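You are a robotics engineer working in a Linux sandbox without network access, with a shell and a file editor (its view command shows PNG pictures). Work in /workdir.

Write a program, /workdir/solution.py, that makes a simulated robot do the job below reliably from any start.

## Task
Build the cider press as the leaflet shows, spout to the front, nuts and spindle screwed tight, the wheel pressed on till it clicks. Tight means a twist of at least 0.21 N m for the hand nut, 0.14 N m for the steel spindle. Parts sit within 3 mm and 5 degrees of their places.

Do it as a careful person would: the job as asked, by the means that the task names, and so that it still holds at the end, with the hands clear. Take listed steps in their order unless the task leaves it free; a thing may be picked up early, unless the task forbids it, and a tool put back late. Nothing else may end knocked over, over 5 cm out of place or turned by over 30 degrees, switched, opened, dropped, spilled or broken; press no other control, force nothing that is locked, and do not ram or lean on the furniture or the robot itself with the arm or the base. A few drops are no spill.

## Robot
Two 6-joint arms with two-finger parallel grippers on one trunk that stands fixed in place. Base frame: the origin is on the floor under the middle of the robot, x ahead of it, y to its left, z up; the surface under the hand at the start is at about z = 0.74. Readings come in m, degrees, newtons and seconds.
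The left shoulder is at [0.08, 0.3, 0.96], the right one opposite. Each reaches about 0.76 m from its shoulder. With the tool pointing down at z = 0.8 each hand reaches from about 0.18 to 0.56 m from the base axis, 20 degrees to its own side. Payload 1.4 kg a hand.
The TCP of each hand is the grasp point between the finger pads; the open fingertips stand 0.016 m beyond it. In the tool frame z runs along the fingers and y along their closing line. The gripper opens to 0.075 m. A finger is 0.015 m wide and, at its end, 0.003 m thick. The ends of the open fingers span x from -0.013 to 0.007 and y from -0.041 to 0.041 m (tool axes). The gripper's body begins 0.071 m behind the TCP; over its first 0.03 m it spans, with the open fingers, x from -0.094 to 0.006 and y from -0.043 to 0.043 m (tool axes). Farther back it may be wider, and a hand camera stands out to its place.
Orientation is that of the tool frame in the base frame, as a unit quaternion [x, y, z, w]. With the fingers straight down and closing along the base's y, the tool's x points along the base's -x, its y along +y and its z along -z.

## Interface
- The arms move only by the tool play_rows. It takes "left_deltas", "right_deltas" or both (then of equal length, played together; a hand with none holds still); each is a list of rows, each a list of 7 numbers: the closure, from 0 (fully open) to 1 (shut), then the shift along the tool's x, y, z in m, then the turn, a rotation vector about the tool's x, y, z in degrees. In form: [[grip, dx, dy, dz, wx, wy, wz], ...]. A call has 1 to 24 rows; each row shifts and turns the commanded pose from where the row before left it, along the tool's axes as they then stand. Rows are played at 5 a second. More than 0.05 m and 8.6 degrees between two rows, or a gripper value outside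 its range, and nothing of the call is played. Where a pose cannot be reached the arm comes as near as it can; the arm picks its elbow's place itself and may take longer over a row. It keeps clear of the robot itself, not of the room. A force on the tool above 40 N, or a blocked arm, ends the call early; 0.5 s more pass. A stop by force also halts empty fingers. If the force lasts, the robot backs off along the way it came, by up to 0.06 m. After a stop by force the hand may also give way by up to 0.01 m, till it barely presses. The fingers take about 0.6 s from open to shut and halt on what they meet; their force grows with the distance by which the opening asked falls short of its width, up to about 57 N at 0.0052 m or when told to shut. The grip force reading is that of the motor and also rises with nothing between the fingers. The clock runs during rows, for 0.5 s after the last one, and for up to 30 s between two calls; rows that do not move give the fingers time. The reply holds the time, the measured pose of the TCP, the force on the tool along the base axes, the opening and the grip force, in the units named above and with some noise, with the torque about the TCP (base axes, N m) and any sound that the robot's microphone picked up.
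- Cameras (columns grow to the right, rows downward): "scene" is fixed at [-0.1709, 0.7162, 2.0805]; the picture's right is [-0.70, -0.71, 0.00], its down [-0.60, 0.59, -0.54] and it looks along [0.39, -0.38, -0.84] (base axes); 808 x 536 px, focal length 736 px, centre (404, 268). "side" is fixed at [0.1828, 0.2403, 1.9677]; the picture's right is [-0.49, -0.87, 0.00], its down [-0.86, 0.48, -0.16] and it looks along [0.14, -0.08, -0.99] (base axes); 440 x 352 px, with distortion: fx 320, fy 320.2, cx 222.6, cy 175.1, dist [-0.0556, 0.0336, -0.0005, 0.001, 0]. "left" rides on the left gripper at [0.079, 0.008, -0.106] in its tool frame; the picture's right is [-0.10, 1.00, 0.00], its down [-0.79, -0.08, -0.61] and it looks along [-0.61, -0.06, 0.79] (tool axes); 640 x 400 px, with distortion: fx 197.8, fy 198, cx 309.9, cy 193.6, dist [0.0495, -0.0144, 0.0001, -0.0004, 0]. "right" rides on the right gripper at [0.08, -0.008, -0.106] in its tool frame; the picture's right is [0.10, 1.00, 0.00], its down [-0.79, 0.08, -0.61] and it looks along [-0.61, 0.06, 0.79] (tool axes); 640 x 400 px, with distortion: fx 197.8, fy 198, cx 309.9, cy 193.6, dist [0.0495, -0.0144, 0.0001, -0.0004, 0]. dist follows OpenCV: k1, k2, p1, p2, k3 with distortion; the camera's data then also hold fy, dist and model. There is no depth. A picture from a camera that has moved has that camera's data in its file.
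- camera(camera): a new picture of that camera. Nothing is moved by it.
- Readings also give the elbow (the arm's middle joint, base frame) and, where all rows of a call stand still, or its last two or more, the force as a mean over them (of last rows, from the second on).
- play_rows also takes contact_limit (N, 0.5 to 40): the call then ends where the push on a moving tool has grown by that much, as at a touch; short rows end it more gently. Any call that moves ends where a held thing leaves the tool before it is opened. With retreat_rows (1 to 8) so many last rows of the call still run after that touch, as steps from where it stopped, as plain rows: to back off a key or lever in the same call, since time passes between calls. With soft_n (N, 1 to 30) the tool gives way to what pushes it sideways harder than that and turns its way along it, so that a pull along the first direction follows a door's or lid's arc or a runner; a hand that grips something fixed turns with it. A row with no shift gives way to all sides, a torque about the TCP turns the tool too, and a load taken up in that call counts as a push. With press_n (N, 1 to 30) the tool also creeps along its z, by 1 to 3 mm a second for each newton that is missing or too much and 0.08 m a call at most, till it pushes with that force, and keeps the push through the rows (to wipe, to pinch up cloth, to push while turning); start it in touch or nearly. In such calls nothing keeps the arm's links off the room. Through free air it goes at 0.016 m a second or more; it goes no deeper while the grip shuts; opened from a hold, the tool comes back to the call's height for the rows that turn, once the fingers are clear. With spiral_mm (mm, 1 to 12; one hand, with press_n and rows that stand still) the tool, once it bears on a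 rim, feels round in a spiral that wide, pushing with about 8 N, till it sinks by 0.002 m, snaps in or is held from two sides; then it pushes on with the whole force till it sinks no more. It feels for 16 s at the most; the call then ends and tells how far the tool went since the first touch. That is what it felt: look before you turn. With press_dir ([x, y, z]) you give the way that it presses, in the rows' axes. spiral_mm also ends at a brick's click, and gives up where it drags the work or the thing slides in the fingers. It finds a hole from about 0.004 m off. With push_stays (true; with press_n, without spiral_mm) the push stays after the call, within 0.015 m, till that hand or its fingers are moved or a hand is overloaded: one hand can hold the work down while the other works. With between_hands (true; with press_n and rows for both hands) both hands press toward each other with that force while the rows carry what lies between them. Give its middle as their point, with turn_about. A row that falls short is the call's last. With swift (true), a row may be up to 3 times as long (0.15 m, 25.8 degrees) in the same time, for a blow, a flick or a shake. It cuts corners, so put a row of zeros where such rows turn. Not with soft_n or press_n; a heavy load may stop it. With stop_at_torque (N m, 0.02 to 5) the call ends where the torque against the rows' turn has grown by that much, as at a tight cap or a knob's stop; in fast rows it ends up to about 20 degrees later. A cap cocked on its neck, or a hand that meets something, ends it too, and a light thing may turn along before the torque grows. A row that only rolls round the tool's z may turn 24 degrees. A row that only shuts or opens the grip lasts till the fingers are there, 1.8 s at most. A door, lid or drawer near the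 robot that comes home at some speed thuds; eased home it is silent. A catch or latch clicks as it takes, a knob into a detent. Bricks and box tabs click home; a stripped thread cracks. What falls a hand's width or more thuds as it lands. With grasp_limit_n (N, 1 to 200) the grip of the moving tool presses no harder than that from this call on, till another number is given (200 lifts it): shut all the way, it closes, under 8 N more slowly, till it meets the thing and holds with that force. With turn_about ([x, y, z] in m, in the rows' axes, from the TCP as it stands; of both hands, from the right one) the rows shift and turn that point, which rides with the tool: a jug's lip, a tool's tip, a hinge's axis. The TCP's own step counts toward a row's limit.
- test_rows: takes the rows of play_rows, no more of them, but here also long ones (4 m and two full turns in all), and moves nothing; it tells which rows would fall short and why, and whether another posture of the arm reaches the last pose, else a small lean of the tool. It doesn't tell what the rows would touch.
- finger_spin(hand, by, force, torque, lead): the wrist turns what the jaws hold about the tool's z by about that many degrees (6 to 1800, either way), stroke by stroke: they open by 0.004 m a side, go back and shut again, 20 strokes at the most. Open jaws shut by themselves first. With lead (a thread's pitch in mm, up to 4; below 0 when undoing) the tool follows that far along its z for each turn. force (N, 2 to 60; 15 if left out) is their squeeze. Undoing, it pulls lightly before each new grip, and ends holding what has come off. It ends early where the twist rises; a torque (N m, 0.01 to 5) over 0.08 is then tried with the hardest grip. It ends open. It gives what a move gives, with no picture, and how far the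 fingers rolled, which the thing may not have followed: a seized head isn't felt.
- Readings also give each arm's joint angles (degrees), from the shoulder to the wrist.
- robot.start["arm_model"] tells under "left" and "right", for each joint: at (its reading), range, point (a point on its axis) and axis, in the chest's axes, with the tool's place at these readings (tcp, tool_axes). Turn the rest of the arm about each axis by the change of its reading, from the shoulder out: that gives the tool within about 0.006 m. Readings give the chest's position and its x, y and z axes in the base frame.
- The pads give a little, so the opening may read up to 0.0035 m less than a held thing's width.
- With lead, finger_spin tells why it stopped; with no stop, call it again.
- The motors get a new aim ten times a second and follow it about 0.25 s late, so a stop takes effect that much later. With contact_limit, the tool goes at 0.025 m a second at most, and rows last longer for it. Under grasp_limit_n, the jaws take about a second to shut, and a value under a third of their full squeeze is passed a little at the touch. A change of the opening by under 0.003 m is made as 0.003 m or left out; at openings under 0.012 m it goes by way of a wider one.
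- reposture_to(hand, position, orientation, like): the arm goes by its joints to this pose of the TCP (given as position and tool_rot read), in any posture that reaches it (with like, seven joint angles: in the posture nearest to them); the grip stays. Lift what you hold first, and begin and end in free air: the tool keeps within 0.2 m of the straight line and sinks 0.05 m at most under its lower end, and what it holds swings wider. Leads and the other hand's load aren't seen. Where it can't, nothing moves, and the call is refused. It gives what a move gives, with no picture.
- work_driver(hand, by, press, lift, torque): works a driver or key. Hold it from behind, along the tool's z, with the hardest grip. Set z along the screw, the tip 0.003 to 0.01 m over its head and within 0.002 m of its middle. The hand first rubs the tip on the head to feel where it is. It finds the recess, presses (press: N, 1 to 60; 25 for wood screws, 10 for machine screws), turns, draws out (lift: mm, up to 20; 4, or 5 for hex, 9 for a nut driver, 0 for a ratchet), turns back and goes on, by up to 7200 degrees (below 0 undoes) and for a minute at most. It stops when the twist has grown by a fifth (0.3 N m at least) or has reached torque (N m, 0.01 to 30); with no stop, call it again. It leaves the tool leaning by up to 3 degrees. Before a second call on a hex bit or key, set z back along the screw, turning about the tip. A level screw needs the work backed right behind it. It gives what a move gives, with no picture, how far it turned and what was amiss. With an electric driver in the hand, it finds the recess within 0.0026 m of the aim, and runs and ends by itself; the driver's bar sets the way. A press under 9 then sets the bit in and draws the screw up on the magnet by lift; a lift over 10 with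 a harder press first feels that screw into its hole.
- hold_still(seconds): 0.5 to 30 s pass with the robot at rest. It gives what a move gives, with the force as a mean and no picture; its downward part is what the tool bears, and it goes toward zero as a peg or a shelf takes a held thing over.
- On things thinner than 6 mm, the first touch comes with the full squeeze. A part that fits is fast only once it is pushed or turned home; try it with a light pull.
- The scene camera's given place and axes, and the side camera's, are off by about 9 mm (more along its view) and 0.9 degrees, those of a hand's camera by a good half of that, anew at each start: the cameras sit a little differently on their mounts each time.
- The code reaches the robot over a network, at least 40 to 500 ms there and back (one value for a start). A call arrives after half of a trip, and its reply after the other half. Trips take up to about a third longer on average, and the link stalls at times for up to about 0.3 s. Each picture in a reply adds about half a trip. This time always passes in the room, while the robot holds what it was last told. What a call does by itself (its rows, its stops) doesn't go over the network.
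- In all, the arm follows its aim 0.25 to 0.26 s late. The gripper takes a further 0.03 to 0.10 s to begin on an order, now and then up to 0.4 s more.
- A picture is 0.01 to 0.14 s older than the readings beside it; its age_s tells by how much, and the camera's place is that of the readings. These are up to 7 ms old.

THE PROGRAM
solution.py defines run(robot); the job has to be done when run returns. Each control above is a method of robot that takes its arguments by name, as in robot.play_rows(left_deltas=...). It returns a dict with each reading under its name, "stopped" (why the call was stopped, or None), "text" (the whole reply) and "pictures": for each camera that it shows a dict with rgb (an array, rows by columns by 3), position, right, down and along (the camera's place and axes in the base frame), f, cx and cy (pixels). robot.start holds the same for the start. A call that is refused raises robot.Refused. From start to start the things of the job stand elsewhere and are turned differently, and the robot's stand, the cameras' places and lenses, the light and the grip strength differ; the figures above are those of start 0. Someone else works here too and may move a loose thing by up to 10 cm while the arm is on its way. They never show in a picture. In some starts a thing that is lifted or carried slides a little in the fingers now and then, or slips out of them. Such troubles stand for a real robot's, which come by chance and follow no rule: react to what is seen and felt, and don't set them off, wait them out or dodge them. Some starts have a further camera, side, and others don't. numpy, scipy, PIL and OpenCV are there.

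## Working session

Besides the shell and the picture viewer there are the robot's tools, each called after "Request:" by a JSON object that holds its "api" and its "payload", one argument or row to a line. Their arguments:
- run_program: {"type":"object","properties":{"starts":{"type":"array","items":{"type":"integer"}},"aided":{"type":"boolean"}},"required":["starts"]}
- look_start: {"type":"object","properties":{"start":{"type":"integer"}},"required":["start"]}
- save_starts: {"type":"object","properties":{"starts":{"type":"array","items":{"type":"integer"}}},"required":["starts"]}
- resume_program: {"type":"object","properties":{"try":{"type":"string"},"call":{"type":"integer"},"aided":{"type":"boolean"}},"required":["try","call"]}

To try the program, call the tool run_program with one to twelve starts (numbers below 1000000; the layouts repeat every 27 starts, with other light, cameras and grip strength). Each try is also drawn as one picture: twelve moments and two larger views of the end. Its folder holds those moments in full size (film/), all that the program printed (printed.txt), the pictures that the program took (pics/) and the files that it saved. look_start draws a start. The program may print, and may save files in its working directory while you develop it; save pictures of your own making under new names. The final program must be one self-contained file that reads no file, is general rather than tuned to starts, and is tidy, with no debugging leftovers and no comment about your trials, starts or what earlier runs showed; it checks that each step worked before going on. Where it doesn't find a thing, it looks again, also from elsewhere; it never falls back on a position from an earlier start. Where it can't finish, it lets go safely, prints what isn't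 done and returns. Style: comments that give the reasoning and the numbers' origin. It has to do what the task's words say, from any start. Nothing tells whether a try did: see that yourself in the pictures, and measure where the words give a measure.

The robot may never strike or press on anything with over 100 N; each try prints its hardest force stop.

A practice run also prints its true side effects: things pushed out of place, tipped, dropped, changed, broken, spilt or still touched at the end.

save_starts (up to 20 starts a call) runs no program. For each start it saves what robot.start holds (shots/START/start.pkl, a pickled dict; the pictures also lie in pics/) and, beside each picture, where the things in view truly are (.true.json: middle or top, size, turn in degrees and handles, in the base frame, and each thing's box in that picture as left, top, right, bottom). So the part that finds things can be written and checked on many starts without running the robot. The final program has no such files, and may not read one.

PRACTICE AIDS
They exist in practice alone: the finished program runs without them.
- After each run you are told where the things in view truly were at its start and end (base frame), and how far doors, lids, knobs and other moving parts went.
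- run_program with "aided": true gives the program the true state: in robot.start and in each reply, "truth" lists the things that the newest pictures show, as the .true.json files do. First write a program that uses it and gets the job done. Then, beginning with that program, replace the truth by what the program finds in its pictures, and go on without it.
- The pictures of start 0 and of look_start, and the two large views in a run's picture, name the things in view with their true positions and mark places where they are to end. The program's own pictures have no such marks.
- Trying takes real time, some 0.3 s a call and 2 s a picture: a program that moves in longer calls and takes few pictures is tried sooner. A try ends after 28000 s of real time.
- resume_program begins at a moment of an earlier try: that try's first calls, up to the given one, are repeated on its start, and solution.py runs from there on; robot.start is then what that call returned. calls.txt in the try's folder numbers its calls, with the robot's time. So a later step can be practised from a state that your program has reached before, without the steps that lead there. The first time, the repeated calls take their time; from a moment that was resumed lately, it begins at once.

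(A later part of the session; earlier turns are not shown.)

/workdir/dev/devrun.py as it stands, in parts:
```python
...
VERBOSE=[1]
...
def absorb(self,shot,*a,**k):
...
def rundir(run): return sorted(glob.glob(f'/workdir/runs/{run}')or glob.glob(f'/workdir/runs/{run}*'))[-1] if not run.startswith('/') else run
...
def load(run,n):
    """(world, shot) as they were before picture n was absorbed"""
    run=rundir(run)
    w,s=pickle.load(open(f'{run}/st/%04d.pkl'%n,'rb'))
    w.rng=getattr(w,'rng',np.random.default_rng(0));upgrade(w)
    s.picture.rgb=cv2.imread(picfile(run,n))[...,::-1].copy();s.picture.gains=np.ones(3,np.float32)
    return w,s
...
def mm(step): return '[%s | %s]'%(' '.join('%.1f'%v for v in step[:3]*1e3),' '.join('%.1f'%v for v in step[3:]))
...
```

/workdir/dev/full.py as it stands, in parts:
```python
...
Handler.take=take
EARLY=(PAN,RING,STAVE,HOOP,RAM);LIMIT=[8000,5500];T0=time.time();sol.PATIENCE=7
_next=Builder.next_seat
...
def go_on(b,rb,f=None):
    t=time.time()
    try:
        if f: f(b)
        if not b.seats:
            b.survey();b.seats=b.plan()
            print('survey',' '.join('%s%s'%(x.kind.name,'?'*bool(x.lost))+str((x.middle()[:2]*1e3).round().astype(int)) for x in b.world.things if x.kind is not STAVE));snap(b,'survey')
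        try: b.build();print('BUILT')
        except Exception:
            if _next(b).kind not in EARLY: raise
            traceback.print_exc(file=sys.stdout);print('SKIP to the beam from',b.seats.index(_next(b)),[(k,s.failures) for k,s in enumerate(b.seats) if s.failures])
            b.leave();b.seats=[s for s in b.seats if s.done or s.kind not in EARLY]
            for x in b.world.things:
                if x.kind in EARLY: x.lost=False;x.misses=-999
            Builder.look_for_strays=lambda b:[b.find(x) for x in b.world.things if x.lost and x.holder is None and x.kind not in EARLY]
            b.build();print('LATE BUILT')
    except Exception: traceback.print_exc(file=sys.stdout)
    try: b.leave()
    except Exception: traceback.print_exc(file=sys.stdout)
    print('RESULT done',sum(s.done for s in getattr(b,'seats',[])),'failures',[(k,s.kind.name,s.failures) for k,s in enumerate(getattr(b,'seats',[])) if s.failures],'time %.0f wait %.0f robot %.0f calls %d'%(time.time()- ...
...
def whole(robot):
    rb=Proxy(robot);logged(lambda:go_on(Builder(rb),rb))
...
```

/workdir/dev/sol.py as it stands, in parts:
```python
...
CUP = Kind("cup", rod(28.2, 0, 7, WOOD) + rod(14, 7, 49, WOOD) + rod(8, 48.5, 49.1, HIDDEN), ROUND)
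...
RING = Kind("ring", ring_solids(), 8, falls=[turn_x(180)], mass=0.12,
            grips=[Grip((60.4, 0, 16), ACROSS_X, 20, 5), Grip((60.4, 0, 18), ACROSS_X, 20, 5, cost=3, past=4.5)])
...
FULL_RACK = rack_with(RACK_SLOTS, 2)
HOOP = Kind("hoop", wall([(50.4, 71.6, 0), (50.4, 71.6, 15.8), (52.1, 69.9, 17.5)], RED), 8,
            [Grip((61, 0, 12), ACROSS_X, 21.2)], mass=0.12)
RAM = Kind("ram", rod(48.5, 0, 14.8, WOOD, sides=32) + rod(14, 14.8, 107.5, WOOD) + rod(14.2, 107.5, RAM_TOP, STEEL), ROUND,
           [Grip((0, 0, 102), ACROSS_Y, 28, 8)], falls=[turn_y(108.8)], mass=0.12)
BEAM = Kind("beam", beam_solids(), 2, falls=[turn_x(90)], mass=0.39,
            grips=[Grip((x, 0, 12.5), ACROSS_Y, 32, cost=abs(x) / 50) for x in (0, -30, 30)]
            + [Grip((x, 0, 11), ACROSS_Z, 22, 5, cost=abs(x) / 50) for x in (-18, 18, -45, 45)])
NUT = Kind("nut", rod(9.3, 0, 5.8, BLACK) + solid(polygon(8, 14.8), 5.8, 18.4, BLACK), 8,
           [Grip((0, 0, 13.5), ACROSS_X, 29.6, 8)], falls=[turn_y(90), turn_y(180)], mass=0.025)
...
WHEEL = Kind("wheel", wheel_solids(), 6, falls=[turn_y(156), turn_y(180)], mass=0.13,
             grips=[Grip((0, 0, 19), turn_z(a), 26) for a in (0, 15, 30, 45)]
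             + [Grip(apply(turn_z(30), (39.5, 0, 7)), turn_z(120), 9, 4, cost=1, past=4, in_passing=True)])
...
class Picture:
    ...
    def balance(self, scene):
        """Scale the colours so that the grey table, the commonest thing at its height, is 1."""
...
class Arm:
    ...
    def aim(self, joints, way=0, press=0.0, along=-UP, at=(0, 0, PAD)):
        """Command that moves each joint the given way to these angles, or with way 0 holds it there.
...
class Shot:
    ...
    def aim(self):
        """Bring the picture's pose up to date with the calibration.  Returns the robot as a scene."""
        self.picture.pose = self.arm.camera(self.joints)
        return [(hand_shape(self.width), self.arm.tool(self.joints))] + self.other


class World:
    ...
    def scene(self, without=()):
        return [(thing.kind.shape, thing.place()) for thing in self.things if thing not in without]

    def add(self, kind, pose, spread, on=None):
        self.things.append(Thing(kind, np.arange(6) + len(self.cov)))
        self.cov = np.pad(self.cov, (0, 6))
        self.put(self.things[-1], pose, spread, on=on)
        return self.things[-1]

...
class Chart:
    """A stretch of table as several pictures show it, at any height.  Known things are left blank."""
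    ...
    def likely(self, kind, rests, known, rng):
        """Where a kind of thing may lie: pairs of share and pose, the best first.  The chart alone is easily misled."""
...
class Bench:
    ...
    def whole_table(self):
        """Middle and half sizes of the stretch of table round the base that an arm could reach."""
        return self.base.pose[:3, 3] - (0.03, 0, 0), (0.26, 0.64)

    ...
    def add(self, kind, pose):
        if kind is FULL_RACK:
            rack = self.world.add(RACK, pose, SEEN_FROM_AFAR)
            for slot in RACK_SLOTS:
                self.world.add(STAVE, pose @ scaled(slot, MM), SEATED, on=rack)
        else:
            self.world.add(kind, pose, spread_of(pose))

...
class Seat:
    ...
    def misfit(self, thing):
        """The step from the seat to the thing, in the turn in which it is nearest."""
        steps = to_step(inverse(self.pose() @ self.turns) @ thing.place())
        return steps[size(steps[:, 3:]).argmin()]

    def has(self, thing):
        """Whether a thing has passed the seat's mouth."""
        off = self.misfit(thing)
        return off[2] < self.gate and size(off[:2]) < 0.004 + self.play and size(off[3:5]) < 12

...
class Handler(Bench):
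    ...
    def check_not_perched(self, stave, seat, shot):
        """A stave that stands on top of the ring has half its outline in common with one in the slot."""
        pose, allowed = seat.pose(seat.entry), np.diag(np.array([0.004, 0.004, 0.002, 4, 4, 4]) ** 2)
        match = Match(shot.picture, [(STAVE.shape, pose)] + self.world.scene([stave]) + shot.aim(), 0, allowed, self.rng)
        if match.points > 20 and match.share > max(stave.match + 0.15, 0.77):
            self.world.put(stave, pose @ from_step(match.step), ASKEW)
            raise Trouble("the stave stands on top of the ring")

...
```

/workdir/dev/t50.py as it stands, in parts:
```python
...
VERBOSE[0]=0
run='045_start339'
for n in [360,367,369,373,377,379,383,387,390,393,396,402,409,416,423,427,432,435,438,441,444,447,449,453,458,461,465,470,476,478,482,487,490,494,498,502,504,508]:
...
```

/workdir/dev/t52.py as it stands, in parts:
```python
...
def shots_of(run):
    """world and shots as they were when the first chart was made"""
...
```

View /workdir/tmp/a.png

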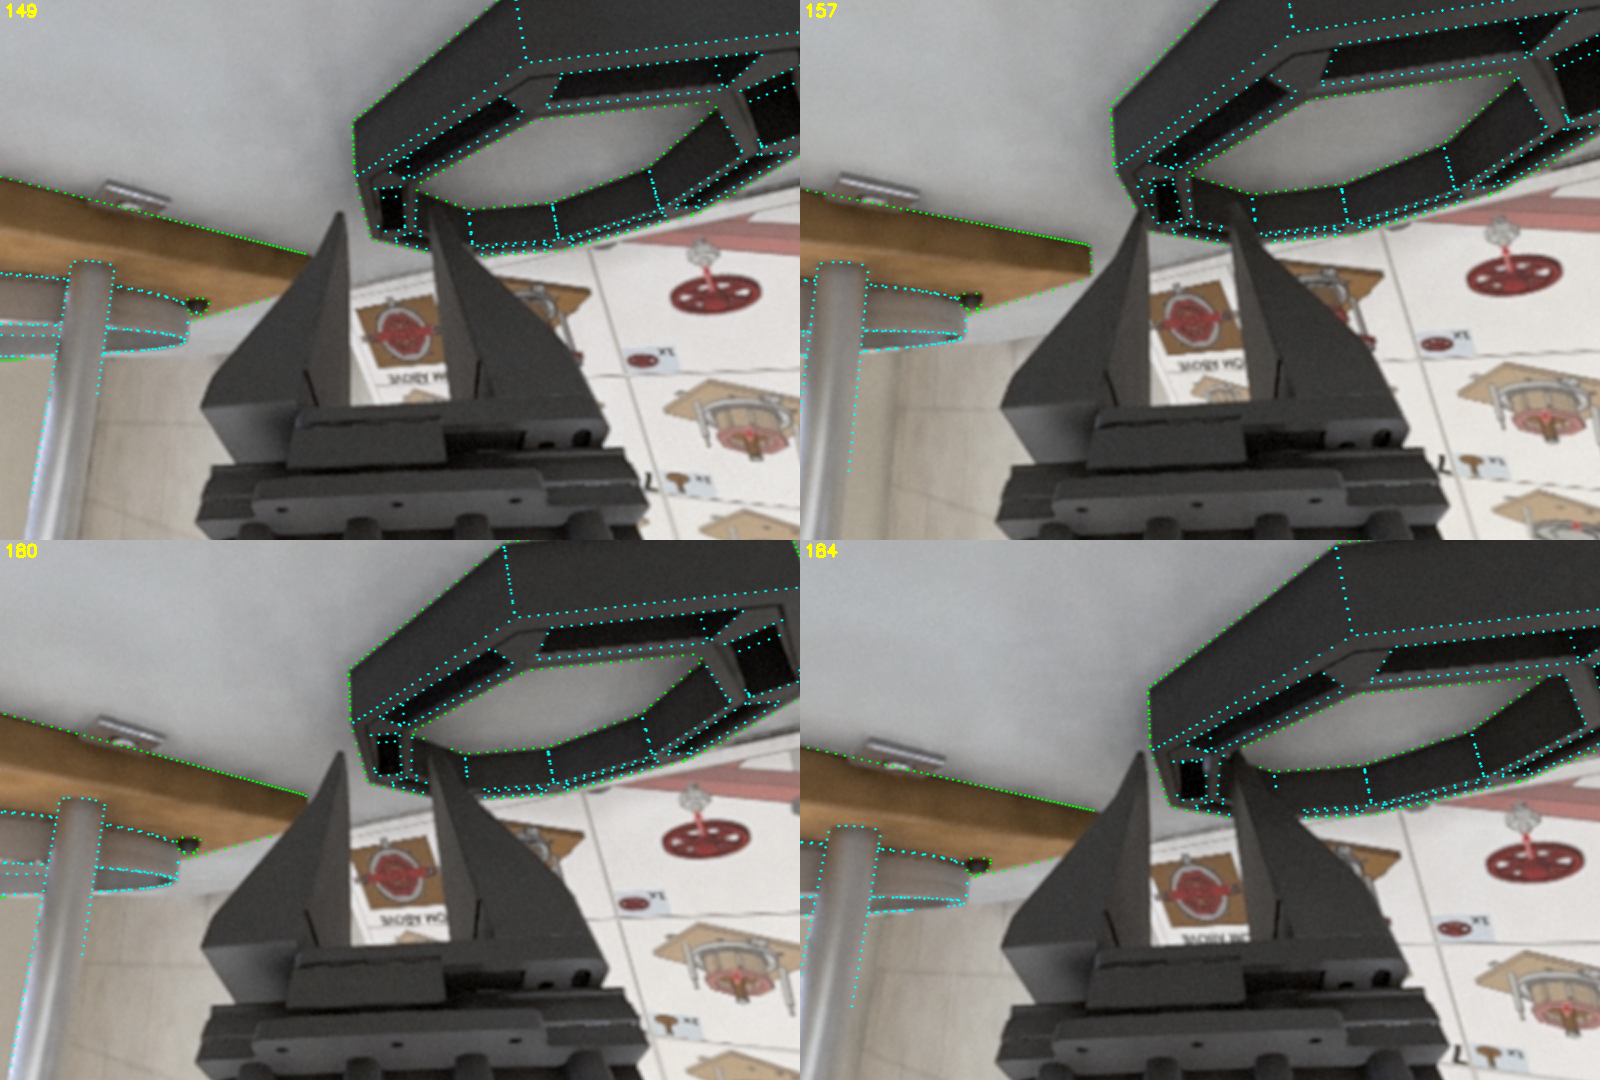

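```bash
cd /workdir/dev; python - <<'E'
from devrun import *
VERBOSE[0]=0
run='045_start339'
b=pickle.load(open(rundir(run)+'/snap/s08.pkl','rb'));w,s=load(run,511);w.absorb(s)
seat=b.seats[8];k=b.world.things.index(seat.thing);seat.on=w.things[b.world.things.index(seat.on)];b.world=w;t=w.things[k]
try: b.check_not_perched(t,seat,s);print('no')
except Trouble as e: print(e,mm(seat.misfit(t)),seat.has(t))
from t52 import shots_of
for run in ('045_start350','045_start348'):
    b,w,shots=shots_of(rundir(run));b.world=w;b.arms=w.arms;b.base=w.things[0]
    for s in shots: s.picture.balance(w.scene()+s.aim())
    chart=Chart(shots,w.scene(),*b.whole_table())
    for kind in (FULL_RACK, BEAM, HOOP, RING, RAM, WHEEL, CUP, NUT, NUT):
        share,pose=chart.likely(kind,kind.rests,w.scene(),b.rng)[0];b.add(kind,pose);print(kind.name,'%.2f'%share,(pose[:2,3]*1e3).round(),end='; ')
    print()
E
cat > embed.py <<'E'
"""solution.py = the dev harness in one file"""
out="import sys,types\n"
for m in ('sol','devrun','full'):
    out+="m=sys.modules[%r]=types.ModuleType(%r);exec(compile(%r,%r,'exec'),m.__dict__)\n"%(m,m,open(m+'.py').read(),'/workdir/dev/%s.py'%m)
open('../solution.py','w').write(out+"def run(robot): sys.modules['full'].whole(robot)\n")
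E
sed -i "s/LIMIT=\[8000,5500\];T0=time.time();sol.PATIENCE=7/LIMIT=[8500,9999];T0=time.time()/; s/            if _next(b).kind not in EARLY: raise/            raise/" full.py; grep -n "LIMIT=\|            raise$" full.py; python embed.py; cp -r src src_048; cd /tmp; python -c "
import runpy;d=runpy.run_path('/workdir/solution.py');print(d['run'])"
```

```text
the stave stands on top of the ring [-3.1 1.2 17.9 | -1.8 3.1 2.1] False
rack of staves 0.86 [ 358. -180.]; beam 0.84 [344. 105.]; hoop 0.97 [ 603. -162.]; ring 0.92 [614. 489.]; ram 0.93 [ 582. -400.]; wheel 0.74 [492. 656.]; cup 0.95 [ 386. -377.]; nut 0.93 [302. 277.]; nut 0.69 [382. 594.]; 
rack of staves 0.80 [ 319. -158.]; beam 0.89 [311. 123.]; hoop 0.87 [676. -31.]; ring 0.95 [582. 456.]; ram 0.50 [ 667. -326.]; wheel 0.93 [509. 665.]; cup 0.80 [ 359. -335.]; nut 0.87 [397. 632.]; nut 0.93 [308. 329.]; 
22:EARLY=(PAN,RING,STAVE,HOOP,RAM);LIMIT=[8500,9999];T0=time.time()
40:            raise
<function run at 0x7ff5afad7560>
```

```bash
cd /workdir; df -h . | tail -1; du -sh runs
```

```text
/dev/vda        252G   15G   67G  18% /
12G	runs
```

Request:
{"api": "run_program", "payload": {
  "starts": [378,380,381,383,384,387,389,391,393,398,402,404]
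}}

```text
start 378: the program ran to its end; ended at 3281 s after 1542 calls; force stops 0; side effects: none; picture: runs/048_start378/film.png
truly, at the start (base frame, m): juice pan middle [0.39, 0.422, 0.752], turned -180.0 degrees; slotted ring middle [0.616, 0.355, 0.75], turned 120.0 degrees; oak stave middle [0.299, -0.105, 0.798], turned -90.0 degrees; oak stave middle [0.299, -0.159, 0.798], turned -90.0 degrees; oak stave middle [0.299, -0.213, 0.798], turned -90.0 degrees; oak stave middle [0.299, -0.267, 0.798], turned -90.0 degrees; oak stave middle [0.349, -0.105, 0.798], turned -90.0 degrees; oak stave middle [0.349, -0.159, 0.798], turned -90.0 degrees; oak stave middle [0.349, -0.213, 0.798], turned -90.0 degrees; oak stave middle [0.349, -0.267, 0.798], turned -90.0 degrees; top hoop middle [0.537, -0.157, 0.749], turned 26.0 degrees; wooden ram middle [0.461, -0.354, 0.798], turned 89.0 degrees; cross beam middle [0.311, 0.08, 0.751], turned -94.0 degrees; hand nut middle [0.329, 0.549, 0.749], turned -113.0 degrees; hand nut middle [0.392, 0.281, 0.749], turned -89.0 degrees; steel spindle middle [0.298, -0.366, 0.751], turned -77.0 degrees
truly, at the end (base frame, m): juice pan middle [0.478, 0.1, 0.774], turned -90.0 degrees; slotted ring middle [0.494, 0.099, 0.776], turned 90.0 degrees; oak stave middle [0.494, 0.159, 0.82], turned 0.0 degrees; oak stave middle [0.452, 0.057, 0.82], turned -45.0 degrees; oak stave middle [0.452, 0.142, 0.82], turned 45.0 degrees; oak stave middle [0.434, 0.099, 0.82], turned -90.0 degrees; oak stave middle [0.554, 0.1, 0.82], turned -90.0 degrees; oak stave middle [0.536, 0.142, 0.82], turned -45.0 degrees; oak stave middle [0.537, 0.057, 0.82], turned -135.0 degrees; oak stave middle [0.494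, 0.039, 0.82], turned 0.0 degrees; top hoop middle [0.494, 0.1, 0.867], turned 0.0 degrees; wooden ram middle [0.495, 0.101, 0.832], turned 166.0 degrees; cross beam middle [0.495, 0.1, 0.916], turned 90.0 degrees; hand nut middle [0.495, -0.022, 0.936], turned 107.0 degrees; hand nut middle [0.495, 0.222, 0.936], turned -88.0 degrees; steel spindle middle [0.495, 0.1, 0.93], turned -135.0 degrees
!! call 1537 heard snap  | BUILT | RESULT done 17 failures [] time 3420 wait 2911 robot 3281 calls 1542 rss 252

start 380: the program ran to its end; ended at 2137 s after 1021 calls; force stops 0; side effects: none; picture: runs/048_start380/film.png
truly, at the start (base frame, m): juice pan middle [0.492, 0.421, 0.752], turned 180.0 degrees; slotted ring middle [0.694, 0.365, 0.75], turned -13.0 degrees; oak stave middle [0.4, -0.107, 0.798], turned -92.0 degrees; oak stave middle [0.398, -0.161, 0.798], turned -92.0 degrees; oak stave middle [0.396, -0.215, 0.798], turned -92.0 degrees; oak stave middle [0.394, -0.269, 0.798], turned -92.0 degrees; oak stave middle [0.45, -0.109, 0.798], turned -92.0 degrees; oak stave middle [0.448, -0.163, 0.798], turned -92.0 degrees; oak stave middle [0.446, -0.217, 0.798], turned -92.0 degrees; oak stave middle [0.444, -0.271, 0.798], turned -92.0 degrees; top hoop middle [0.658, -0.183, 0.749], turned 154.0 degrees; wooden ram middle [0.558, -0.377, 0.798], turned -176.0 degrees; cross beam middle [0.424, 0.081, 0.751], turned -87.0 degrees; hand nut middle [0.448, 0.58, 0.749], turned -69.0 degrees; hand nut middle [0.402, 0.27, 0.749], turned -82.0 degrees; steel spindle middle [0.392, -0.368, 0.751], turned -164.0 degrees
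truly, at the end (base frame, m): juice pan middle [0.58, 0.099, 0.774], turned -90.0 degrees; slotted ring middle [0.597, 0.098, 0.776], turned -45.0 degrees; oak stave middle [0.64, 0.141, 0.82], turned -45.0 degrees; oak stave middle [0.597, 0.158, 0.82], turned 0.0 degrees; oak stave middle [0.64, 0.056, 0.82], turned -135.0 degrees; oak stave middle [0.537, 0.098, 0.82], turned -90.0 degrees; oak stave middle [0.555, 0.056, 0.82], turned -45.0 degrees; oak stave middle [0.657, 0.098, 0.82], turned -90.0 degrees; oak stave middle [0.593, 0.201, 0.782], turned -88.0 degrees; oak stave middle [0.444, -0.271, 0.798], turned -92.0 degrees; top hoop middle [0.658, -0.183, 0.749], turned 154.0 degrees; wooden ram middle [0.558, -0.377, 0.798], turned -176.0 degrees; cross beam middle [0.424, 0.081, 0.751], turned -87.0 degrees; hand nut middle [0.448, 0.58, 0.749], turned -69.0 degrees; hand nut middle [0.402, 0.27, 0.749], turned -82.0 degrees; steel spindle middle [0.392, -0.368, 0.751], turned -164.0 degrees
ring: the ring cannot be brought to its place as it is held. | !! call 421 heard None stopped stopped in row 18 (right hand): the held thing left the tool; the commanded pos | stave: the right arm was stopped: stopped in row 18 (right hand): the held thing left the tool; the commanded  | stave: the stave was not found. | RESULT done 8 failures [(1, 'ring', 1), (8, 'stave', 11)] time 2047 wait 1510 robot 2137 calls 1021 rss 249

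start 381: the program ran to its end; ended at 3307 s after 1642 calls; force stops 0; side effects: none; picture: runs/048_start381/film.png
truly, at the start (base frame, m): juice pan middle [0.39, 0.372, 0.752], turned -180.0 degrees; slotted ring middle [0.601, 0.299, 0.75], turned -169.0 degrees; oak stave middle [0.349, -0.15, 0.798], turned -91.0 degrees; oak stave middle [0.349, -0.204, 0.798], turned -91.0 degrees; oak stave middle [0.348, -0.258, 0.798], turned -91.0 degrees; oak stave middle [0.347, -0.312, 0.798], turned -91.0 degrees; oak stave middle [0.399, -0.151, 0.798], turned -91.0 degrees; oak stave middle [0.398, -0.205, 0.798], turned -91.0 degrees; oak stave middle [0.398, -0.259, 0.798], turned -91.0 degrees; oak stave middle [0.397, -0.313, 0.798], turned -91.0 degrees; top hoop middle [0.557, -0.178, 0.749], turned 38.0 degrees; wooden ram middle [0.568, -0.439, 0.798], turned -75.0 degrees; cross beam middle [0.311, 0.043, 0.751], turned -96.0 degrees; hand nut middle [0.31, 0.505, 0.749], turned -114.0 degrees; hand nut middle [0.338, 0.224, 0.749], turned -10.0 degrees; steel spindle middle [0.425, -0.405, 0.751], turned 112.0 degrees
truly, at the end (base frame, m): juice pan middle [0.478, 0.051, 0.774], turned -90.0 degrees; slotted ring middle [0.494, 0.05, 0.776], turned -180.0 degrees; oak stave middle [0.537, 0.092, 0.82], turned -45.0 degrees; oak stave middle [0.494, 0.11, 0.82], turned 0.0 degrees; oak stave middle [0.453, 0.007, 0.82], turned -45.0 degrees; oak stave middle [0.434, 0.05, 0.82], turned 90.0 degrees; oak stave middle [0.555, 0.05, 0.82], turned -90.0 degrees; oak stave middle [0.537, 0.008, 0.82], turned -135.0 degrees; oak stave middle [0.452, 0.092, 0.82], turned -135.0 degrees; oak stave middle [0.495, -0.01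, 0.82], turned 0.0 degrees; top hoop middle [0.495, 0.05, 0.867], turned 45.0 degrees; wooden ram middle [0.494, 0.05, 0.832], turned -11.0 degrees; cross beam middle [0.495, 0.049, 0.916], turned -90.0 degrees; hand nut middle [0.495, 0.172, 0.936], turned 160.0 degrees; hand nut middle [0.495, -0.072, 0.936], turned -57.0 degrees; steel spindle middle [0.495, 0.049, 0.93], turned -134.0 degrees
!! call 522 heard thud stopped stopped in row 14 (right hand): the held thing left the tool; the commanded pos | ram: the right arm was stopped: stopped in row 14 (right hand): the held thing left the tool; the commanded po | !! call 1585 heard None stopped stopped in row 5 (left hand): the held thing left the tool; the commanded pose | wheel: the left arm was stopped: stopped in row 5 (left hand): the held thing left the tool; the commanded pos | !! call 1637 heard snap  | BUILT | RESULT done 17 failures [(11, 'ram', 1), (16, 'wheel', 1)] time 3510 wait 2949 robot 3307 calls 1642 rss 252

start 383: the program ran to its end; ended at 3246 s after 1854 calls; force stops 0; side effects: none; picture: runs/048_start383/film.png
truly, at the start (base frame, m): juice pan middle [0.49, 0.322, 0.752], turned -180.0 degrees; slotted ring middle [0.718, 0.387, 0.75], turned -15.0 degrees; oak stave middle [0.409, -0.224, 0.798], turned -93.0 degrees; oak stave middle [0.406, -0.278, 0.798], turned -93.0 degrees; oak stave middle [0.403, -0.332, 0.798], turned -93.0 degrees; oak stave middle [0.4, -0.386, 0.798], turned -93.0 degrees; oak stave middle [0.459, -0.227, 0.798], turned -93.0 degrees; oak stave middle [0.456, -0.281, 0.798], turned -93.0 degrees; oak stave middle [0.453, -0.335, 0.798], turned -93.0 degrees; oak stave middle [0.45, -0.388, 0.798], turned -93.0 degrees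; top hoop middle [0.638, -0.29, 0.749], turned -58.0 degrees; wooden ram middle [0.597, -0.489, 0.798], turned 62.0 degrees; cross beam middle [0.414, -0.016, 0.751], turned 109.0 degrees; hand nut middle [0.411, 0.42, 0.749], turned -64.0 degrees; hand nut middle [0.436, 0.172, 0.749], turned -92.0 degrees; steel spindle middle [0.462, -0.541, 0.751], turned 23.0 degrees
truly, at the end (base frame, m): juice pan middle [0.578, 0.0, 0.774], turned -89.0 degrees; slotted ring middle [0.594, 0.0, 0.776], turned -44.0 degrees; oak stave middle [0.638, -0.041, 0.82], turned -134.0 degrees; oak stave middle [0.554, -0.044, 0.82], turned -44.0 degrees; oak stave middle [0.596, -0.06, 0.82], turned 1.0 degrees; oak stave middle [0.535, -0.002, 0.82], turned 91.0 degrees; oak stave middle [0.593, 0.06, 0.82], turned 1.0 degrees; oak stave middle [0.551, 0.042, 0.82], turned -134.0 degrees; oak stave middle [0.636, 0.043, 0.82], turned -44.0 degrees; oak stave middle [0.654, 0.001, 0.82], turned -89.0 degrees; top hoop middle [0.595, 0.001, 0.867], turned 1.0 degrees; wooden ram middle [0.594, 0.001, 0.832], turned 113.0 degrees; cross beam middle [0.595, 0.001, 0.916], turned 90.0 degrees; hand nut middle [0.595, 0.122, 0.936], turned -158.0 degrees; hand nut middle [0.595, -0.122, 0.936], turned -165.0 degrees; steel spindle middle [0.595, 0.001, 0.93], turned -150.0 degrees
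!! call 1849 heard snap  | BUILT | RESULT done 17 failures [] time 3540 wait 3059 robot 3246 calls 1854 rss 249

start 384: the program ran to its end; ended at 3042 s after 1707 calls; force stops 0; side effects: none; picture: runs/048_start384/film.png
truly, at the start (base frame, m): juice pan middle [0.49, 0.422, 0.752], turned -180.0 degrees; slotted ring middle [0.689, 0.383, 0.75], turned 8.0 degrees; oak stave middle [0.392, -0.117, 0.798], turned -89.0 degrees; oak stave middle [0.393, -0.171, 0.798], turned -89.0 degrees; oak stave middle [0.393, -0.225, 0.798], turned -89.0 degrees; oak stave middle [0.394, -0.279, 0.798], turned -89.0 degrees; oak stave middle [0.442, -0.116, 0.798], turned -89.0 degrees; oak stave middle [0.443, -0.17, 0.798], turned -89.0 degrees; oak stave middle [0.443, -0.224, 0.798], turned -89.0 degrees; oak stave middle [0.444, -0.278, 0.798], turned -89.0 degrees; top hoop middle [0.763, -0.158, 0.749], turned 127.0 degrees; wooden ram middle [0.597, -0.345, 0.798], turned 32.0 degrees; cross beam middle [0.426, 0.089, 0.751], turned -96.0 degrees; hand nut middle [0.414, 0.562, 0.749], turned -129.0 degrees; hand nut middle [0.392, 0.268, 0.749], turned 91.0 degrees; steel spindle middle [0.521, -0.139, 0.751], turned 158.0 degrees
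truly, at the end (base frame, m): juice pan middle [0.579, 0.1, 0.774], turned -90.0 degrees; slotted ring middle [0.594, 0.099, 0.776], turned 0.0 degrees; oak stave middle [0.655, 0.1, 0.82], turned -90.0 degrees; oak stave middle [0.637, 0.142, 0.82], turned -45.0 degrees; oak stave middle [0.534, 0.1, 0.82], turned -90.0 degrees; oak stave middle [0.552, 0.057, 0.82], turned -45.0 degrees; oak stave middle [0.637, 0.057, 0.82], turned -135.0 degrees; oak stave middle [0.595, 0.16, 0.82], turned 0.0 degrees; oak stave middle [0.552, 0.142, 0.82], turned -135.0 degrees; oak stave middle [0.594, 0.04, 0.82], turned 180.0 degrees; top hoop middle [0.595, 0.1, 0.867], turned 135.0 degrees; wooden ram middle [0.595, 0.101, 0.832], turned 61.0 degrees; cross beam middle [0.594, 0.101, 0.916], turned 90.0 degrees; hand nut middle [0.595, 0.222, 0.936], turned 157.0 degrees; hand nut middle [0.595, -0.022, 0.936], turned 27.0 degrees; steel spindle middle [0.594, 0.101, 0.93], turned -134.0 degrees
!! call 1702 heard snap  | BUILT | RESULT done 17 failures [] time 3224 wait 2729 robot 3042 calls 1707 rss 250

start 387: the program ran to its end; ended at 3298 s after 1764 calls; force stops 0; side effects: none; picture: runs/048_start387/film.png
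truly, at the start (base frame, m): juice pan middle [0.44, 0.422, 0.752], turned -180.0 degrees; slotted ring middle [0.667, 0.409, 0.75], turned -42.0 degrees; oak stave middle [0.425, -0.127, 0.798], turned -93.0 degrees; oak stave middle [0.423, -0.181, 0.798], turned -93.0 degrees; oak stave middle [0.42, -0.235, 0.798], turned -93.0 degrees; oak stave middle [0.417, -0.289, 0.798], turned -93.0 degrees; oak stave middle [0.475, -0.129, 0.798], turned -93.0 degrees; oak stave middle [0.472, -0.183, 0.798], turned -93.0 degrees; oak stave middle [0.47, -0.237, 0.798], turned -93.0 degrees; oak stave middle [0.467, -0.291, 0.798], turned -93.0 degrees; top hoop middle [0.746, -0.219, 0.749], turned -94.0 degrees; wooden ram middle [0.608, -0.394, 0.798], turned -126.0 degrees; cross beam middle [0.358, 0.115, 0.751], turned -92.0 degrees; hand nut middle [0.346, 0.564, 0.749], turned -108.0 degrees; hand nut middle [0.358, 0.285, 0.749], turned -90.0 degrees; steel spindle middle [0.435, -0.396, 0.751], turned 164.0 degrees
truly, at the end (base frame, m): juice pan middle [0.528, 0.1, 0.774], turned -91.0 degrees; slotted ring middle [0.544, 0.099, 0.776], turned -46.0 degrees; oak stave middle [0.588, 0.14, 0.82], turned -46.0 degrees; oak stave middle [0.604, 0.097, 0.82], turned -91.0 degrees; oak stave middle [0.501, 0.057, 0.82], turned -46.0 degrees; oak stave middle [0.543, 0.039, 0.82], turned 179.0 degrees; oak stave middle [0.585, 0.055, 0.82], turned -136.0 degrees; oak stave middle [0.545, 0.159, 0.82], turned -1.0 degrees; oak stave middle [0.484, 0.1, 0.82], turned -91.0 degrees; oak stave middle [0.502, 0.142, 0.82], turned -136.0 degrees; top hoop middle [0.544, 0.099, 0.867], turned -91.0 degrees; wooden ram middle [0.545, 0.099, 0.832], turned -67.0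 degrees; cross beam middle [0.545, 0.099, 0.916], turned -90.0 degrees; hand nut middle [0.545, -0.022, 0.936], turned -173.0 degrees; hand nut middle [0.545, 0.222, 0.936], turned -64.0 degrees; steel spindle middle [0.545, 0.099, 0.93], turned 105.0 degrees
ring: the fingers closed to 0 mm on the ring. | !! call 457 heard None stopped stopped in row 6 (right hand): the held thing left the tool; the commanded pose | stave: the right arm was stopped: stopped in row 6 (right hand): the held thing left the tool; the commanded p | spindle: the spindle cannot be brought to its place as it is held. | !! call 1759 heard snap  | BUILT | RESULT done 17 failures [(1, 'ring', 1), (8, 'stave', 1), (15, 'spindle', 1)] time 3505 wait 2993 robot 3298 c rss 249

start 389: the program ran to its end; ended at 3125 s after 1577 calls; force stops 0; side effects: none; picture: runs/048_start389/film.png
truly, at the start (base frame, m): juice pan middle [0.44, 0.322, 0.752], turned -180.0 degrees; slotted ring middle [0.644, 0.282, 0.75], turned 22.0 degrees; oak stave middle [0.422, -0.225, 0.798], turned -98.0 degrees; oak stave middle [0.415, -0.279, 0.798], turned -98.0 degrees; oak stave middle [0.407, -0.332, 0.798], turned -98.0 degrees; oak stave middle [0.4, -0.386, 0.798], turned -98.0 degrees; oak stave middle [0.472, -0.232, 0.798], turned -98.0 degrees; oak stave middle [0.464, -0.286, 0.798], turned -98.0 degrees; oak stave middle [0.457, -0.339, 0.798], turned -98.0 degrees; oak stave middle [0.449, -0.393, 0.798], turned -98.0 degrees; top hoop middle [0.724, -0.255, 0.749], turned 68.0 degrees; wooden ram middle [0.68, -0.446, 0.798], turned 35.0 degrees; cross beam middle [0.377, -0.038, 0.751], turned -107.0 degrees; hand nut middle [0.362, 0.429, 0.749], turned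 -79.0 degrees; hand nut middle [0.358, 0.178, 0.749], turned -105.0 degrees; steel spindle middle [0.311, -0.452, 0.749], turned -68.0 degrees
truly, at the end (base frame, m): juice pan middle [0.528, -0.001, 0.774], turned -90.0 degrees; slotted ring middle [0.545, -0.001, 0.776], turned -1.0 degrees; oak stave middle [0.588, -0.043, 0.82], turned -136.0 degrees; oak stave middle [0.485, 0.0, 0.82], turned -91.0 degrees; oak stave middle [0.545, -0.06, 0.82], turned 179.0 degrees; oak stave middle [0.502, -0.042, 0.82], turned 135.0 degrees; oak stave middle [0.546, 0.06, 0.82], turned 179.0 degrees; oak stave middle [0.503, 0.043, 0.82], turned -136.0 degrees; oak stave middle [0.589, 0.041, 0.82], turned -46.0 degrees; oak stave middle [0.605, -0.002, 0.82], turned -91.0 degrees; top hoop middle [0.545, 0.0, 0.867], turned 90.0 degrees; wooden ram middle [0.545, 0.0, 0.832], turned 80.0 degrees; cross beam middle [0.546, 0.001, 0.916], turned -90.0 degrees; hand nut middle [0.545, 0.122, 0.936], turned 162.0 degrees; hand nut middle [0.545, -0.122, 0.936], turned -163.0 degrees; steel spindle middle [0.546, 0.001, 0.93], turned -90.0 degrees
nut: the nut is not where it was. | !! call 1571 heard snap stopped stopped in row 14 (left hand): the arm was blocked; the commanded pose is now  | BUILT | RESULT done 17 failures [(13, 'nut', 1)] time 3221 wait 2731 robot 3124 calls 1577 rss 252

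start 391: the program ran to its end; ended at 3739 s after 1984 calls; force stops 0; side effects: none; picture: runs/048_start391/film.png
truly, at the start (base frame, m): juice pan middle [0.49, 0.522, 0.752], turned -180.0 degrees; slotted ring middle [0.703, 0.633, 0.75], turned -178.0 degrees; oak stave middle [0.401, -0.045, 0.798], turned -89.0 degrees; oak stave middle [0.402, -0.099, 0.798], turned -89.0 degrees; oak stave middle [0.403, -0.153, 0.798], turned -89.0 degrees; oak stave middle [0.404, -0.207, 0.798], turned -89.0 degrees; oak stave middle [0.451, -0.045, 0.798], turned -89.0 degrees; oak stave middle [0.452, -0.099, 0.798], turned -89.0 degrees; oak stave middle [0.453, -0.153, 0.798], turned -89.0 degrees; oak stave middle [0.454, -0.207, 0.798], turned -89.0 degrees; top hoop middle [0.687, -0.072, 0.749], turned -50.0 degrees; wooden ram middle [0.574, -0.322, 0.798], turned 173.0 degrees; cross beam middle [0.423, 0.149, 0.751], turned -98.0 degrees; hand nut middle [0.4, 0.631, 0.749], turned -98.0 degrees; hand nut middle [0.39, 0.339, 0.749], turned -91.0 degrees; steel spindle middle [0.54, -0.176, 0.751], turned -57.0 degrees
truly, at the end (base frame, m): juice pan middle [0.578, 0.2, 0.774], turned -89.0 degrees; slotted ring middle [0.594, 0.2, 0.776], turned 137.0 degrees; oak stave middle [0.534, 0.198, 0.82], turned -88.0 degrees; oak stave middle [0.636, 0.244, 0.82], turned -43.0 degrees; oak stave middle [0.596, 0.14, 0.82], turned 2.0 degrees; oak stave middle [0.551, 0.241, 0.82], turned 47.0 degrees; oak stave middle [0.655, 0.202, 0.82], turned -88.0 degrees; oak stave middle [0.593, 0.26, 0.82], turned 2.0 degrees; oak stave middle [0.638, 0.159, 0.82], turned -133.0 degrees; oak stave middle [0.553, 0.157, 0.82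], turned -43.0 degrees; top hoop middle [0.595, 0.2, 0.867], turned 2.0 degrees; wooden ram middle [0.595, 0.199, 0.832], turned -171.0 degrees; cross beam middle [0.595, 0.201, 0.916], turned 90.0 degrees; hand nut middle [0.595, 0.078, 0.936], turned 152.0 degrees; hand nut middle [0.595, 0.322, 0.936], turned 177.0 degrees; steel spindle middle [0.595, 0.201, 0.93], turned -135.0 degrees
stave: the stave sits askew. | !! call 1978 heard snap stopped stopped in row 13 (left hand): the arm was blocked; the commanded pose is now  | BUILT | RESULT done 17 failures [(2, 'stave', 5)] time 3781 wait 3354 robot 3739 calls 1984 rss 247

start 393: the program ran to its end; ended at 3601 s after 1877 calls; force stops 0; side effects: none; picture: runs/048_start393/film.png
truly, at the start (base frame, m): juice pan middle [0.39, 0.372, 0.752], turned -180.0 degrees; slotted ring middle [0.581, 0.374, 0.75], turned 8.0 degrees; oak stave middle [0.344, -0.194, 0.798], turned -95.0 degrees; oak stave middle [0.339, -0.247, 0.798], turned -95.0 degrees; oak stave middle [0.335, -0.301, 0.798], turned -95.0 degrees; oak stave middle [0.33, -0.355, 0.798], turned -95.0 degrees; oak stave middle [0.393, -0.198, 0.798], turned -95.0 degrees; oak stave middle [0.389, -0.252, 0.798], turned -95.0 degrees; oak stave middle [0.384, -0.305, 0.798], turned -95.0 degrees; oak stave middle [0.38, -0.359, 0.798], turned -95.0 degrees; top hoop middle [0.662, -0.195, 0.749], turned 47.0 degrees; wooden ram middle [0.6, -0.383, 0.798], turned -74.0 degrees; cross beam middle [0.335, 0.023, 0.751], turned -94.0 degrees; hand nut middle [0.32, 0.481, 0.749], turned -113.0 degrees; hand nut middle [0.338, 0.207, 0.749], turned -106.0 degrees; steel spindle middle [0.438, -0.104, 0.766],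 turned -41.0 degrees
truly, at the end (base frame, m): juice pan middle [0.478, 0.049, 0.774], turned -90.0 degrees; slotted ring middle [0.494, 0.048, 0.776], turned 0.0 degrees; oak stave middle [0.537, 0.091, 0.82], turned -45.0 degrees; oak stave middle [0.554, 0.049, 0.82], turned -90.0 degrees; oak stave middle [0.452, 0.005, 0.82], turned -44.0 degrees; oak stave middle [0.434, 0.048, 0.82], turned 90.0 degrees; oak stave middle [0.494, 0.109, 0.82], turned 0.0 degrees; oak stave middle [0.537, 0.006, 0.82], turned -134.0 degrees; oak stave middle [0.495, -0.012, 0.82], turned -180.0 degrees; oak stave middle [0.452, 0.091, 0.82], turned 45.0 degrees; top hoop middle [0.494, 0.049, 0.867], turned 45.0 degrees; wooden ram middle [0.496, 0.049, 0.832], turned -13.0 degrees; cross beam middle [0.495, 0.049, 0.916], turned 90.0 degrees; hand nut middle [0.495, 0.172, 0.936], turned 158.0 degrees; hand nut middle [0.495, -0.072, 0.936], turned -146.0 degrees; steel spindle middle [0.495, 0.049, 0.93], turned -136.0 degrees
stave: the stave stands on top of the ring. | beam: the beam did not go into its seat. | spindle: the spindle cannot be brought to its place as it is held. | !! call 1872 heard snap  | BUILT | RESULT done 17 failures [(8, 'stave', 1), (12, 'beam', 1), (15, 'spindle', 1)] time 3976 wait 3405 robot 3601  rss 250

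start 398: the program ran to its end; ended at 3823 s after 1731 calls; force stops 0; side effects: none; picture: runs/048_start398/film.png
truly, at the start (base frame, m): juice pan middle [0.44, 0.372, 0.752], turned -180.0 degrees; slotted ring middle [0.634, 0.387, 0.75], turned -171.0 degrees; oak stave middle [0.38, -0.162, 0.798], turned -99.0 degrees; oak stave middle [0.371, -0.216, 0.798], turned -99.0 degrees; oak stave middle [0.363, -0.269, 0.798], turned -99.0 degrees; oak stave middle [0.355, -0.323, 0.798], turned -99.0 degrees; oak stave middle [0.429, -0.17, 0.798], turned -99.0 degrees; oak stave middle [0.421, -0.223, 0.798], turned -99.0 degrees; oak stave middle [0.413, -0.277, 0.798], turned -99.0 degrees; oak stave middle [0.404, -0.33, 0.798], turned -99.0 degrees; top hoop middle [0.6, -0.233, 0.749], turned 93.0 degrees; wooden ram middle [0.584, -0.404, 0.798], turned -171.0 degrees; cross beam middle [0.364, 0.036, 0.751], turned -85.0 degrees; hand nut middle [0.461, 0.534, 0.749], turned -82.0 degrees; hand nut middle [0.357, 0.212, 0.749], turned -78.0 degrees; steel spindle middle [0.485, -0.424, 0.751], turned 100.0 degrees
truly, at the end (base frame, m): juice pan middle [0.528, 0.049, 0.774], turned -90.0 degrees; slotted ring middle [0.545, 0.049, 0.776], turned 180.0 degrees; oak stave middle [0.588, 0.091, 0.82], turned -45.0 degrees; oak stave middle [0.546, 0.109, 0.82], turned 0.0 degrees; oak stave middle [0.588, 0.007, 0.82], turned -135.0 degrees; oak stave middle [0.545, -0.011, 0.82], turned 180.0 degrees; oak stave middle [0.503, 0.006, 0.82], turned -45.0 degrees; oak stave middle [0.605, 0.049, 0.82], turned -90.0 degrees; oak stave middle [0.485, 0.05, 0.82], turned -90.0 degrees; oak stave middle [0.503, 0.091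, 0.82], turned -135.0 degrees; top hoop middle [0.545, 0.049, 0.867], turned 90.0 degrees; wooden ram middle [0.547, 0.05, 0.832], turned -126.0 degrees; cross beam middle [0.545, 0.05, 0.916], turned -90.0 degrees; hand nut middle [0.545, 0.172, 0.936], turned -154.0 degrees; hand nut middle [0.545, -0.072, 0.936], turned -148.0 degrees; steel spindle middle [0.545, 0.05, 0.93], turned -134.0 degrees
stave: the stave sits askew. | !! call 1726 heard snap  | BUILT | RESULT done 17 failures [(7, 'stave', 1)] time 3815 wait 3309 robot 3823 calls 1731 rss 247

start 402: the program ran to its end; ended at 3028 s after 1563 calls; force stops 0; side effects: none; picture: runs/048_start402/film.png
truly, at the start (base frame, m): juice pan middle [0.39, 0.472, 0.752], turned -180.0 degrees; slotted ring middle [0.594, 0.45, 0.75], turned -25.0 degrees; oak stave middle [0.291, -0.081, 0.798], turned -85.0 degrees; oak stave middle [0.296, -0.135, 0.798], turned -85.0 degrees; oak stave middle [0.301, -0.188, 0.798], turned -85.0 degrees; oak stave middle [0.306, -0.242, 0.798], turned -85.0 degrees; oak stave middle [0.341, -0.076, 0.798], turned -85.0 degrees; oak stave middle [0.346, -0.13, 0.798], turned -85.0 degrees; oak stave middle [0.351, -0.184, 0.798], turned -85.0 degrees; oak stave middle [0.356, -0.237, 0.798], turned -85.0 degrees; top hoop middle [0.68, -0.038, 0.749], turned 17.0 degrees; wooden ram middle [0.668, -0.332, 0.798], turned -66.0 degrees; cross beam middle [0.318, 0.122, 0.751], turned -96.0 degrees; hand nut middle [0.412, 0.628, 0.749], turned -102.0 degrees; hand nut middle [0.318, 0.328, 0.749], turned -75.0 degrees; steel spindle middle [0.448, -0.093, 0.751], turned 99.0 degrees
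truly, at the end (base frame, m): juice pan middle [0.479, 0.15, 0.774], turned -90.0 degrees; slotted ring middle [0.496, 0.149, 0.776], turned -45.0 degrees; oak stave middle [0.453, 0.192, 0.82], turned 45.0 degrees; oak stave middle [0.539, 0.192, 0.82], turned -44.0 degrees; oak stave middle [0.539, 0.108, 0.82], turned 45.0 degrees; oak stave middle [0.435, 0.149, 0.82], turned -90.0 degrees; oak stave middle [0.496, 0.209, 0.82], turned 0.0 degrees; oak stave middle [0.556, 0.149, 0.82], turned -90.0 degrees; oak stave middle [0.454, 0.106, 0.82], turned -45.0 degrees; oak stave middle [0.496, 0.09, 0.82], turned 0.0 degrees; top hoop middle [0.494, 0.15, 0.867], turned 46.0 degrees; wooden ram middle [0.496, 0.151, 0.832], turned -24.0 degrees; cross beam middle [0.495, 0.149, 0.916], turned 90.0 degrees; hand nut middle [0.495, 0.028, 0.936], turned 154.0 degrees; hand nut middle [0.495, 0.272, 0.936], turned -43.0 degrees; steel spindle middle [0.495, 0.149, 0.93], turned -137.0 degrees
!! call 1497 heard thud stopped stopped in row 11 (left hand): the held thing left the tool; the commanded pos | wheel: the left arm was stopped: stopped in row 11 (left hand): the held thing left the tool; the commanded po | !! call 1558 heard snap  | BUILT | RESULT done 17 failures [(16, 'wheel', 1)] time 3230 wait 2666 robot 3028 calls 1563 rss 250

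start 404: the program ran to its end; ended at 4102 s after 1912 calls; force stops 0; side effects: none; picture: runs/048_start404/film.png
truly, at the start (base frame, m): juice pan middle [0.39, 0.422, 0.752], turned -180.0 degrees; slotted ring middle [0.608, 0.471, 0.75], turned -96.0 degrees; oak stave middle [0.315, -0.107, 0.798], turned -92.0 degrees; oak stave middle [0.313, -0.16, 0.798], turned -92.0 degrees; oak stave middle [0.311, -0.214, 0.798], turned -92.0 degrees; oak stave middle [0.309, -0.268, 0.798], turned -92.0 degrees; oak stave middle [0.365, -0.108, 0.798], turned -92.0 degrees; oak stave middle [0.363, -0.162, 0.798], turned -92.0 degrees; oak stave middle [0.361, -0.216, 0.798], turned -92.0 degrees; oak stave middle [0.359, -0.27, 0.798], turned -92.0 degrees; top hoop middle [0.581, -0.175, 0.749], turned 160.0 degrees; wooden ram middle [0.555, -0.411, 0.798], turned -36.0 degrees; cross beam middle [0.328, 0.098, 0.751], turned 86.0 degrees; hand nut middle [0.38, 0.572, 0.749], turned -68.0 degrees; hand nut middle [0.291, 0.269, 0.749], turned -88.0 degrees; steel spindle middle [0.276, -0.369, 0.751], turned -57.0 degrees
truly, at the end (base frame, m): juice pan middle [0.477, 0.101, 0.774], turned -90.0 degrees; slotted ring middle [0.494, 0.1, 0.776], turned -136.0 degrees; oak stave middle [0.495, 0.16, 0.82], turned -1.0 degrees; oak stave middle [0.537, 0.142, 0.82], turned -46.0 degrees; oak stave middle [0.452, 0.143, 0.82], turned 44.0 degrees; oak stave middle [0.434, 0.1, 0.82], turned -91.0 degrees; oak stave middle [0.554, 0.099, 0.82], turned -91.0 degrees; oak stave middle [0.452, 0.058, 0.82], turned -46.0 degrees; oak stave middle [0.536, 0.058, 0.82], turned -136.0 degrees; oak stave middle [0.494, 0.04, 0.82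], turned 180.0 degrees; top hoop middle [0.495, 0.1, 0.867], turned 179.0 degrees; wooden ram middle [0.495, 0.101, 0.832], turned 26.0 degrees; cross beam middle [0.494, 0.1, 0.916], turned 90.0 degrees; hand nut middle [0.495, -0.022, 0.936], turned -163.0 degrees; hand nut middle [0.495, 0.222, 0.936], turned -63.0 degrees; steel spindle middle [0.494, 0.1, 0.93], turned -134.0 degrees
pan: the pan is not where it was. | !! call 108 heard None stopped stopped in row 5 (left hand): the held thing left the tool; the commanded pose  | pan: the left arm was stopped: stopped in row 5 (left hand): the held thing left the tool; the commanded pose  | spindle: the fingers closed to 0 mm on the spindle. | spindle: the spindle is not where it was. | !! call 1907 heard snap  | BUILT | RESULT done 17 failures [(0, 'pan', 2), (15, 'spindle', 3)] time 4128 wait 3601 robot 4102 calls 1912 rss 250
```

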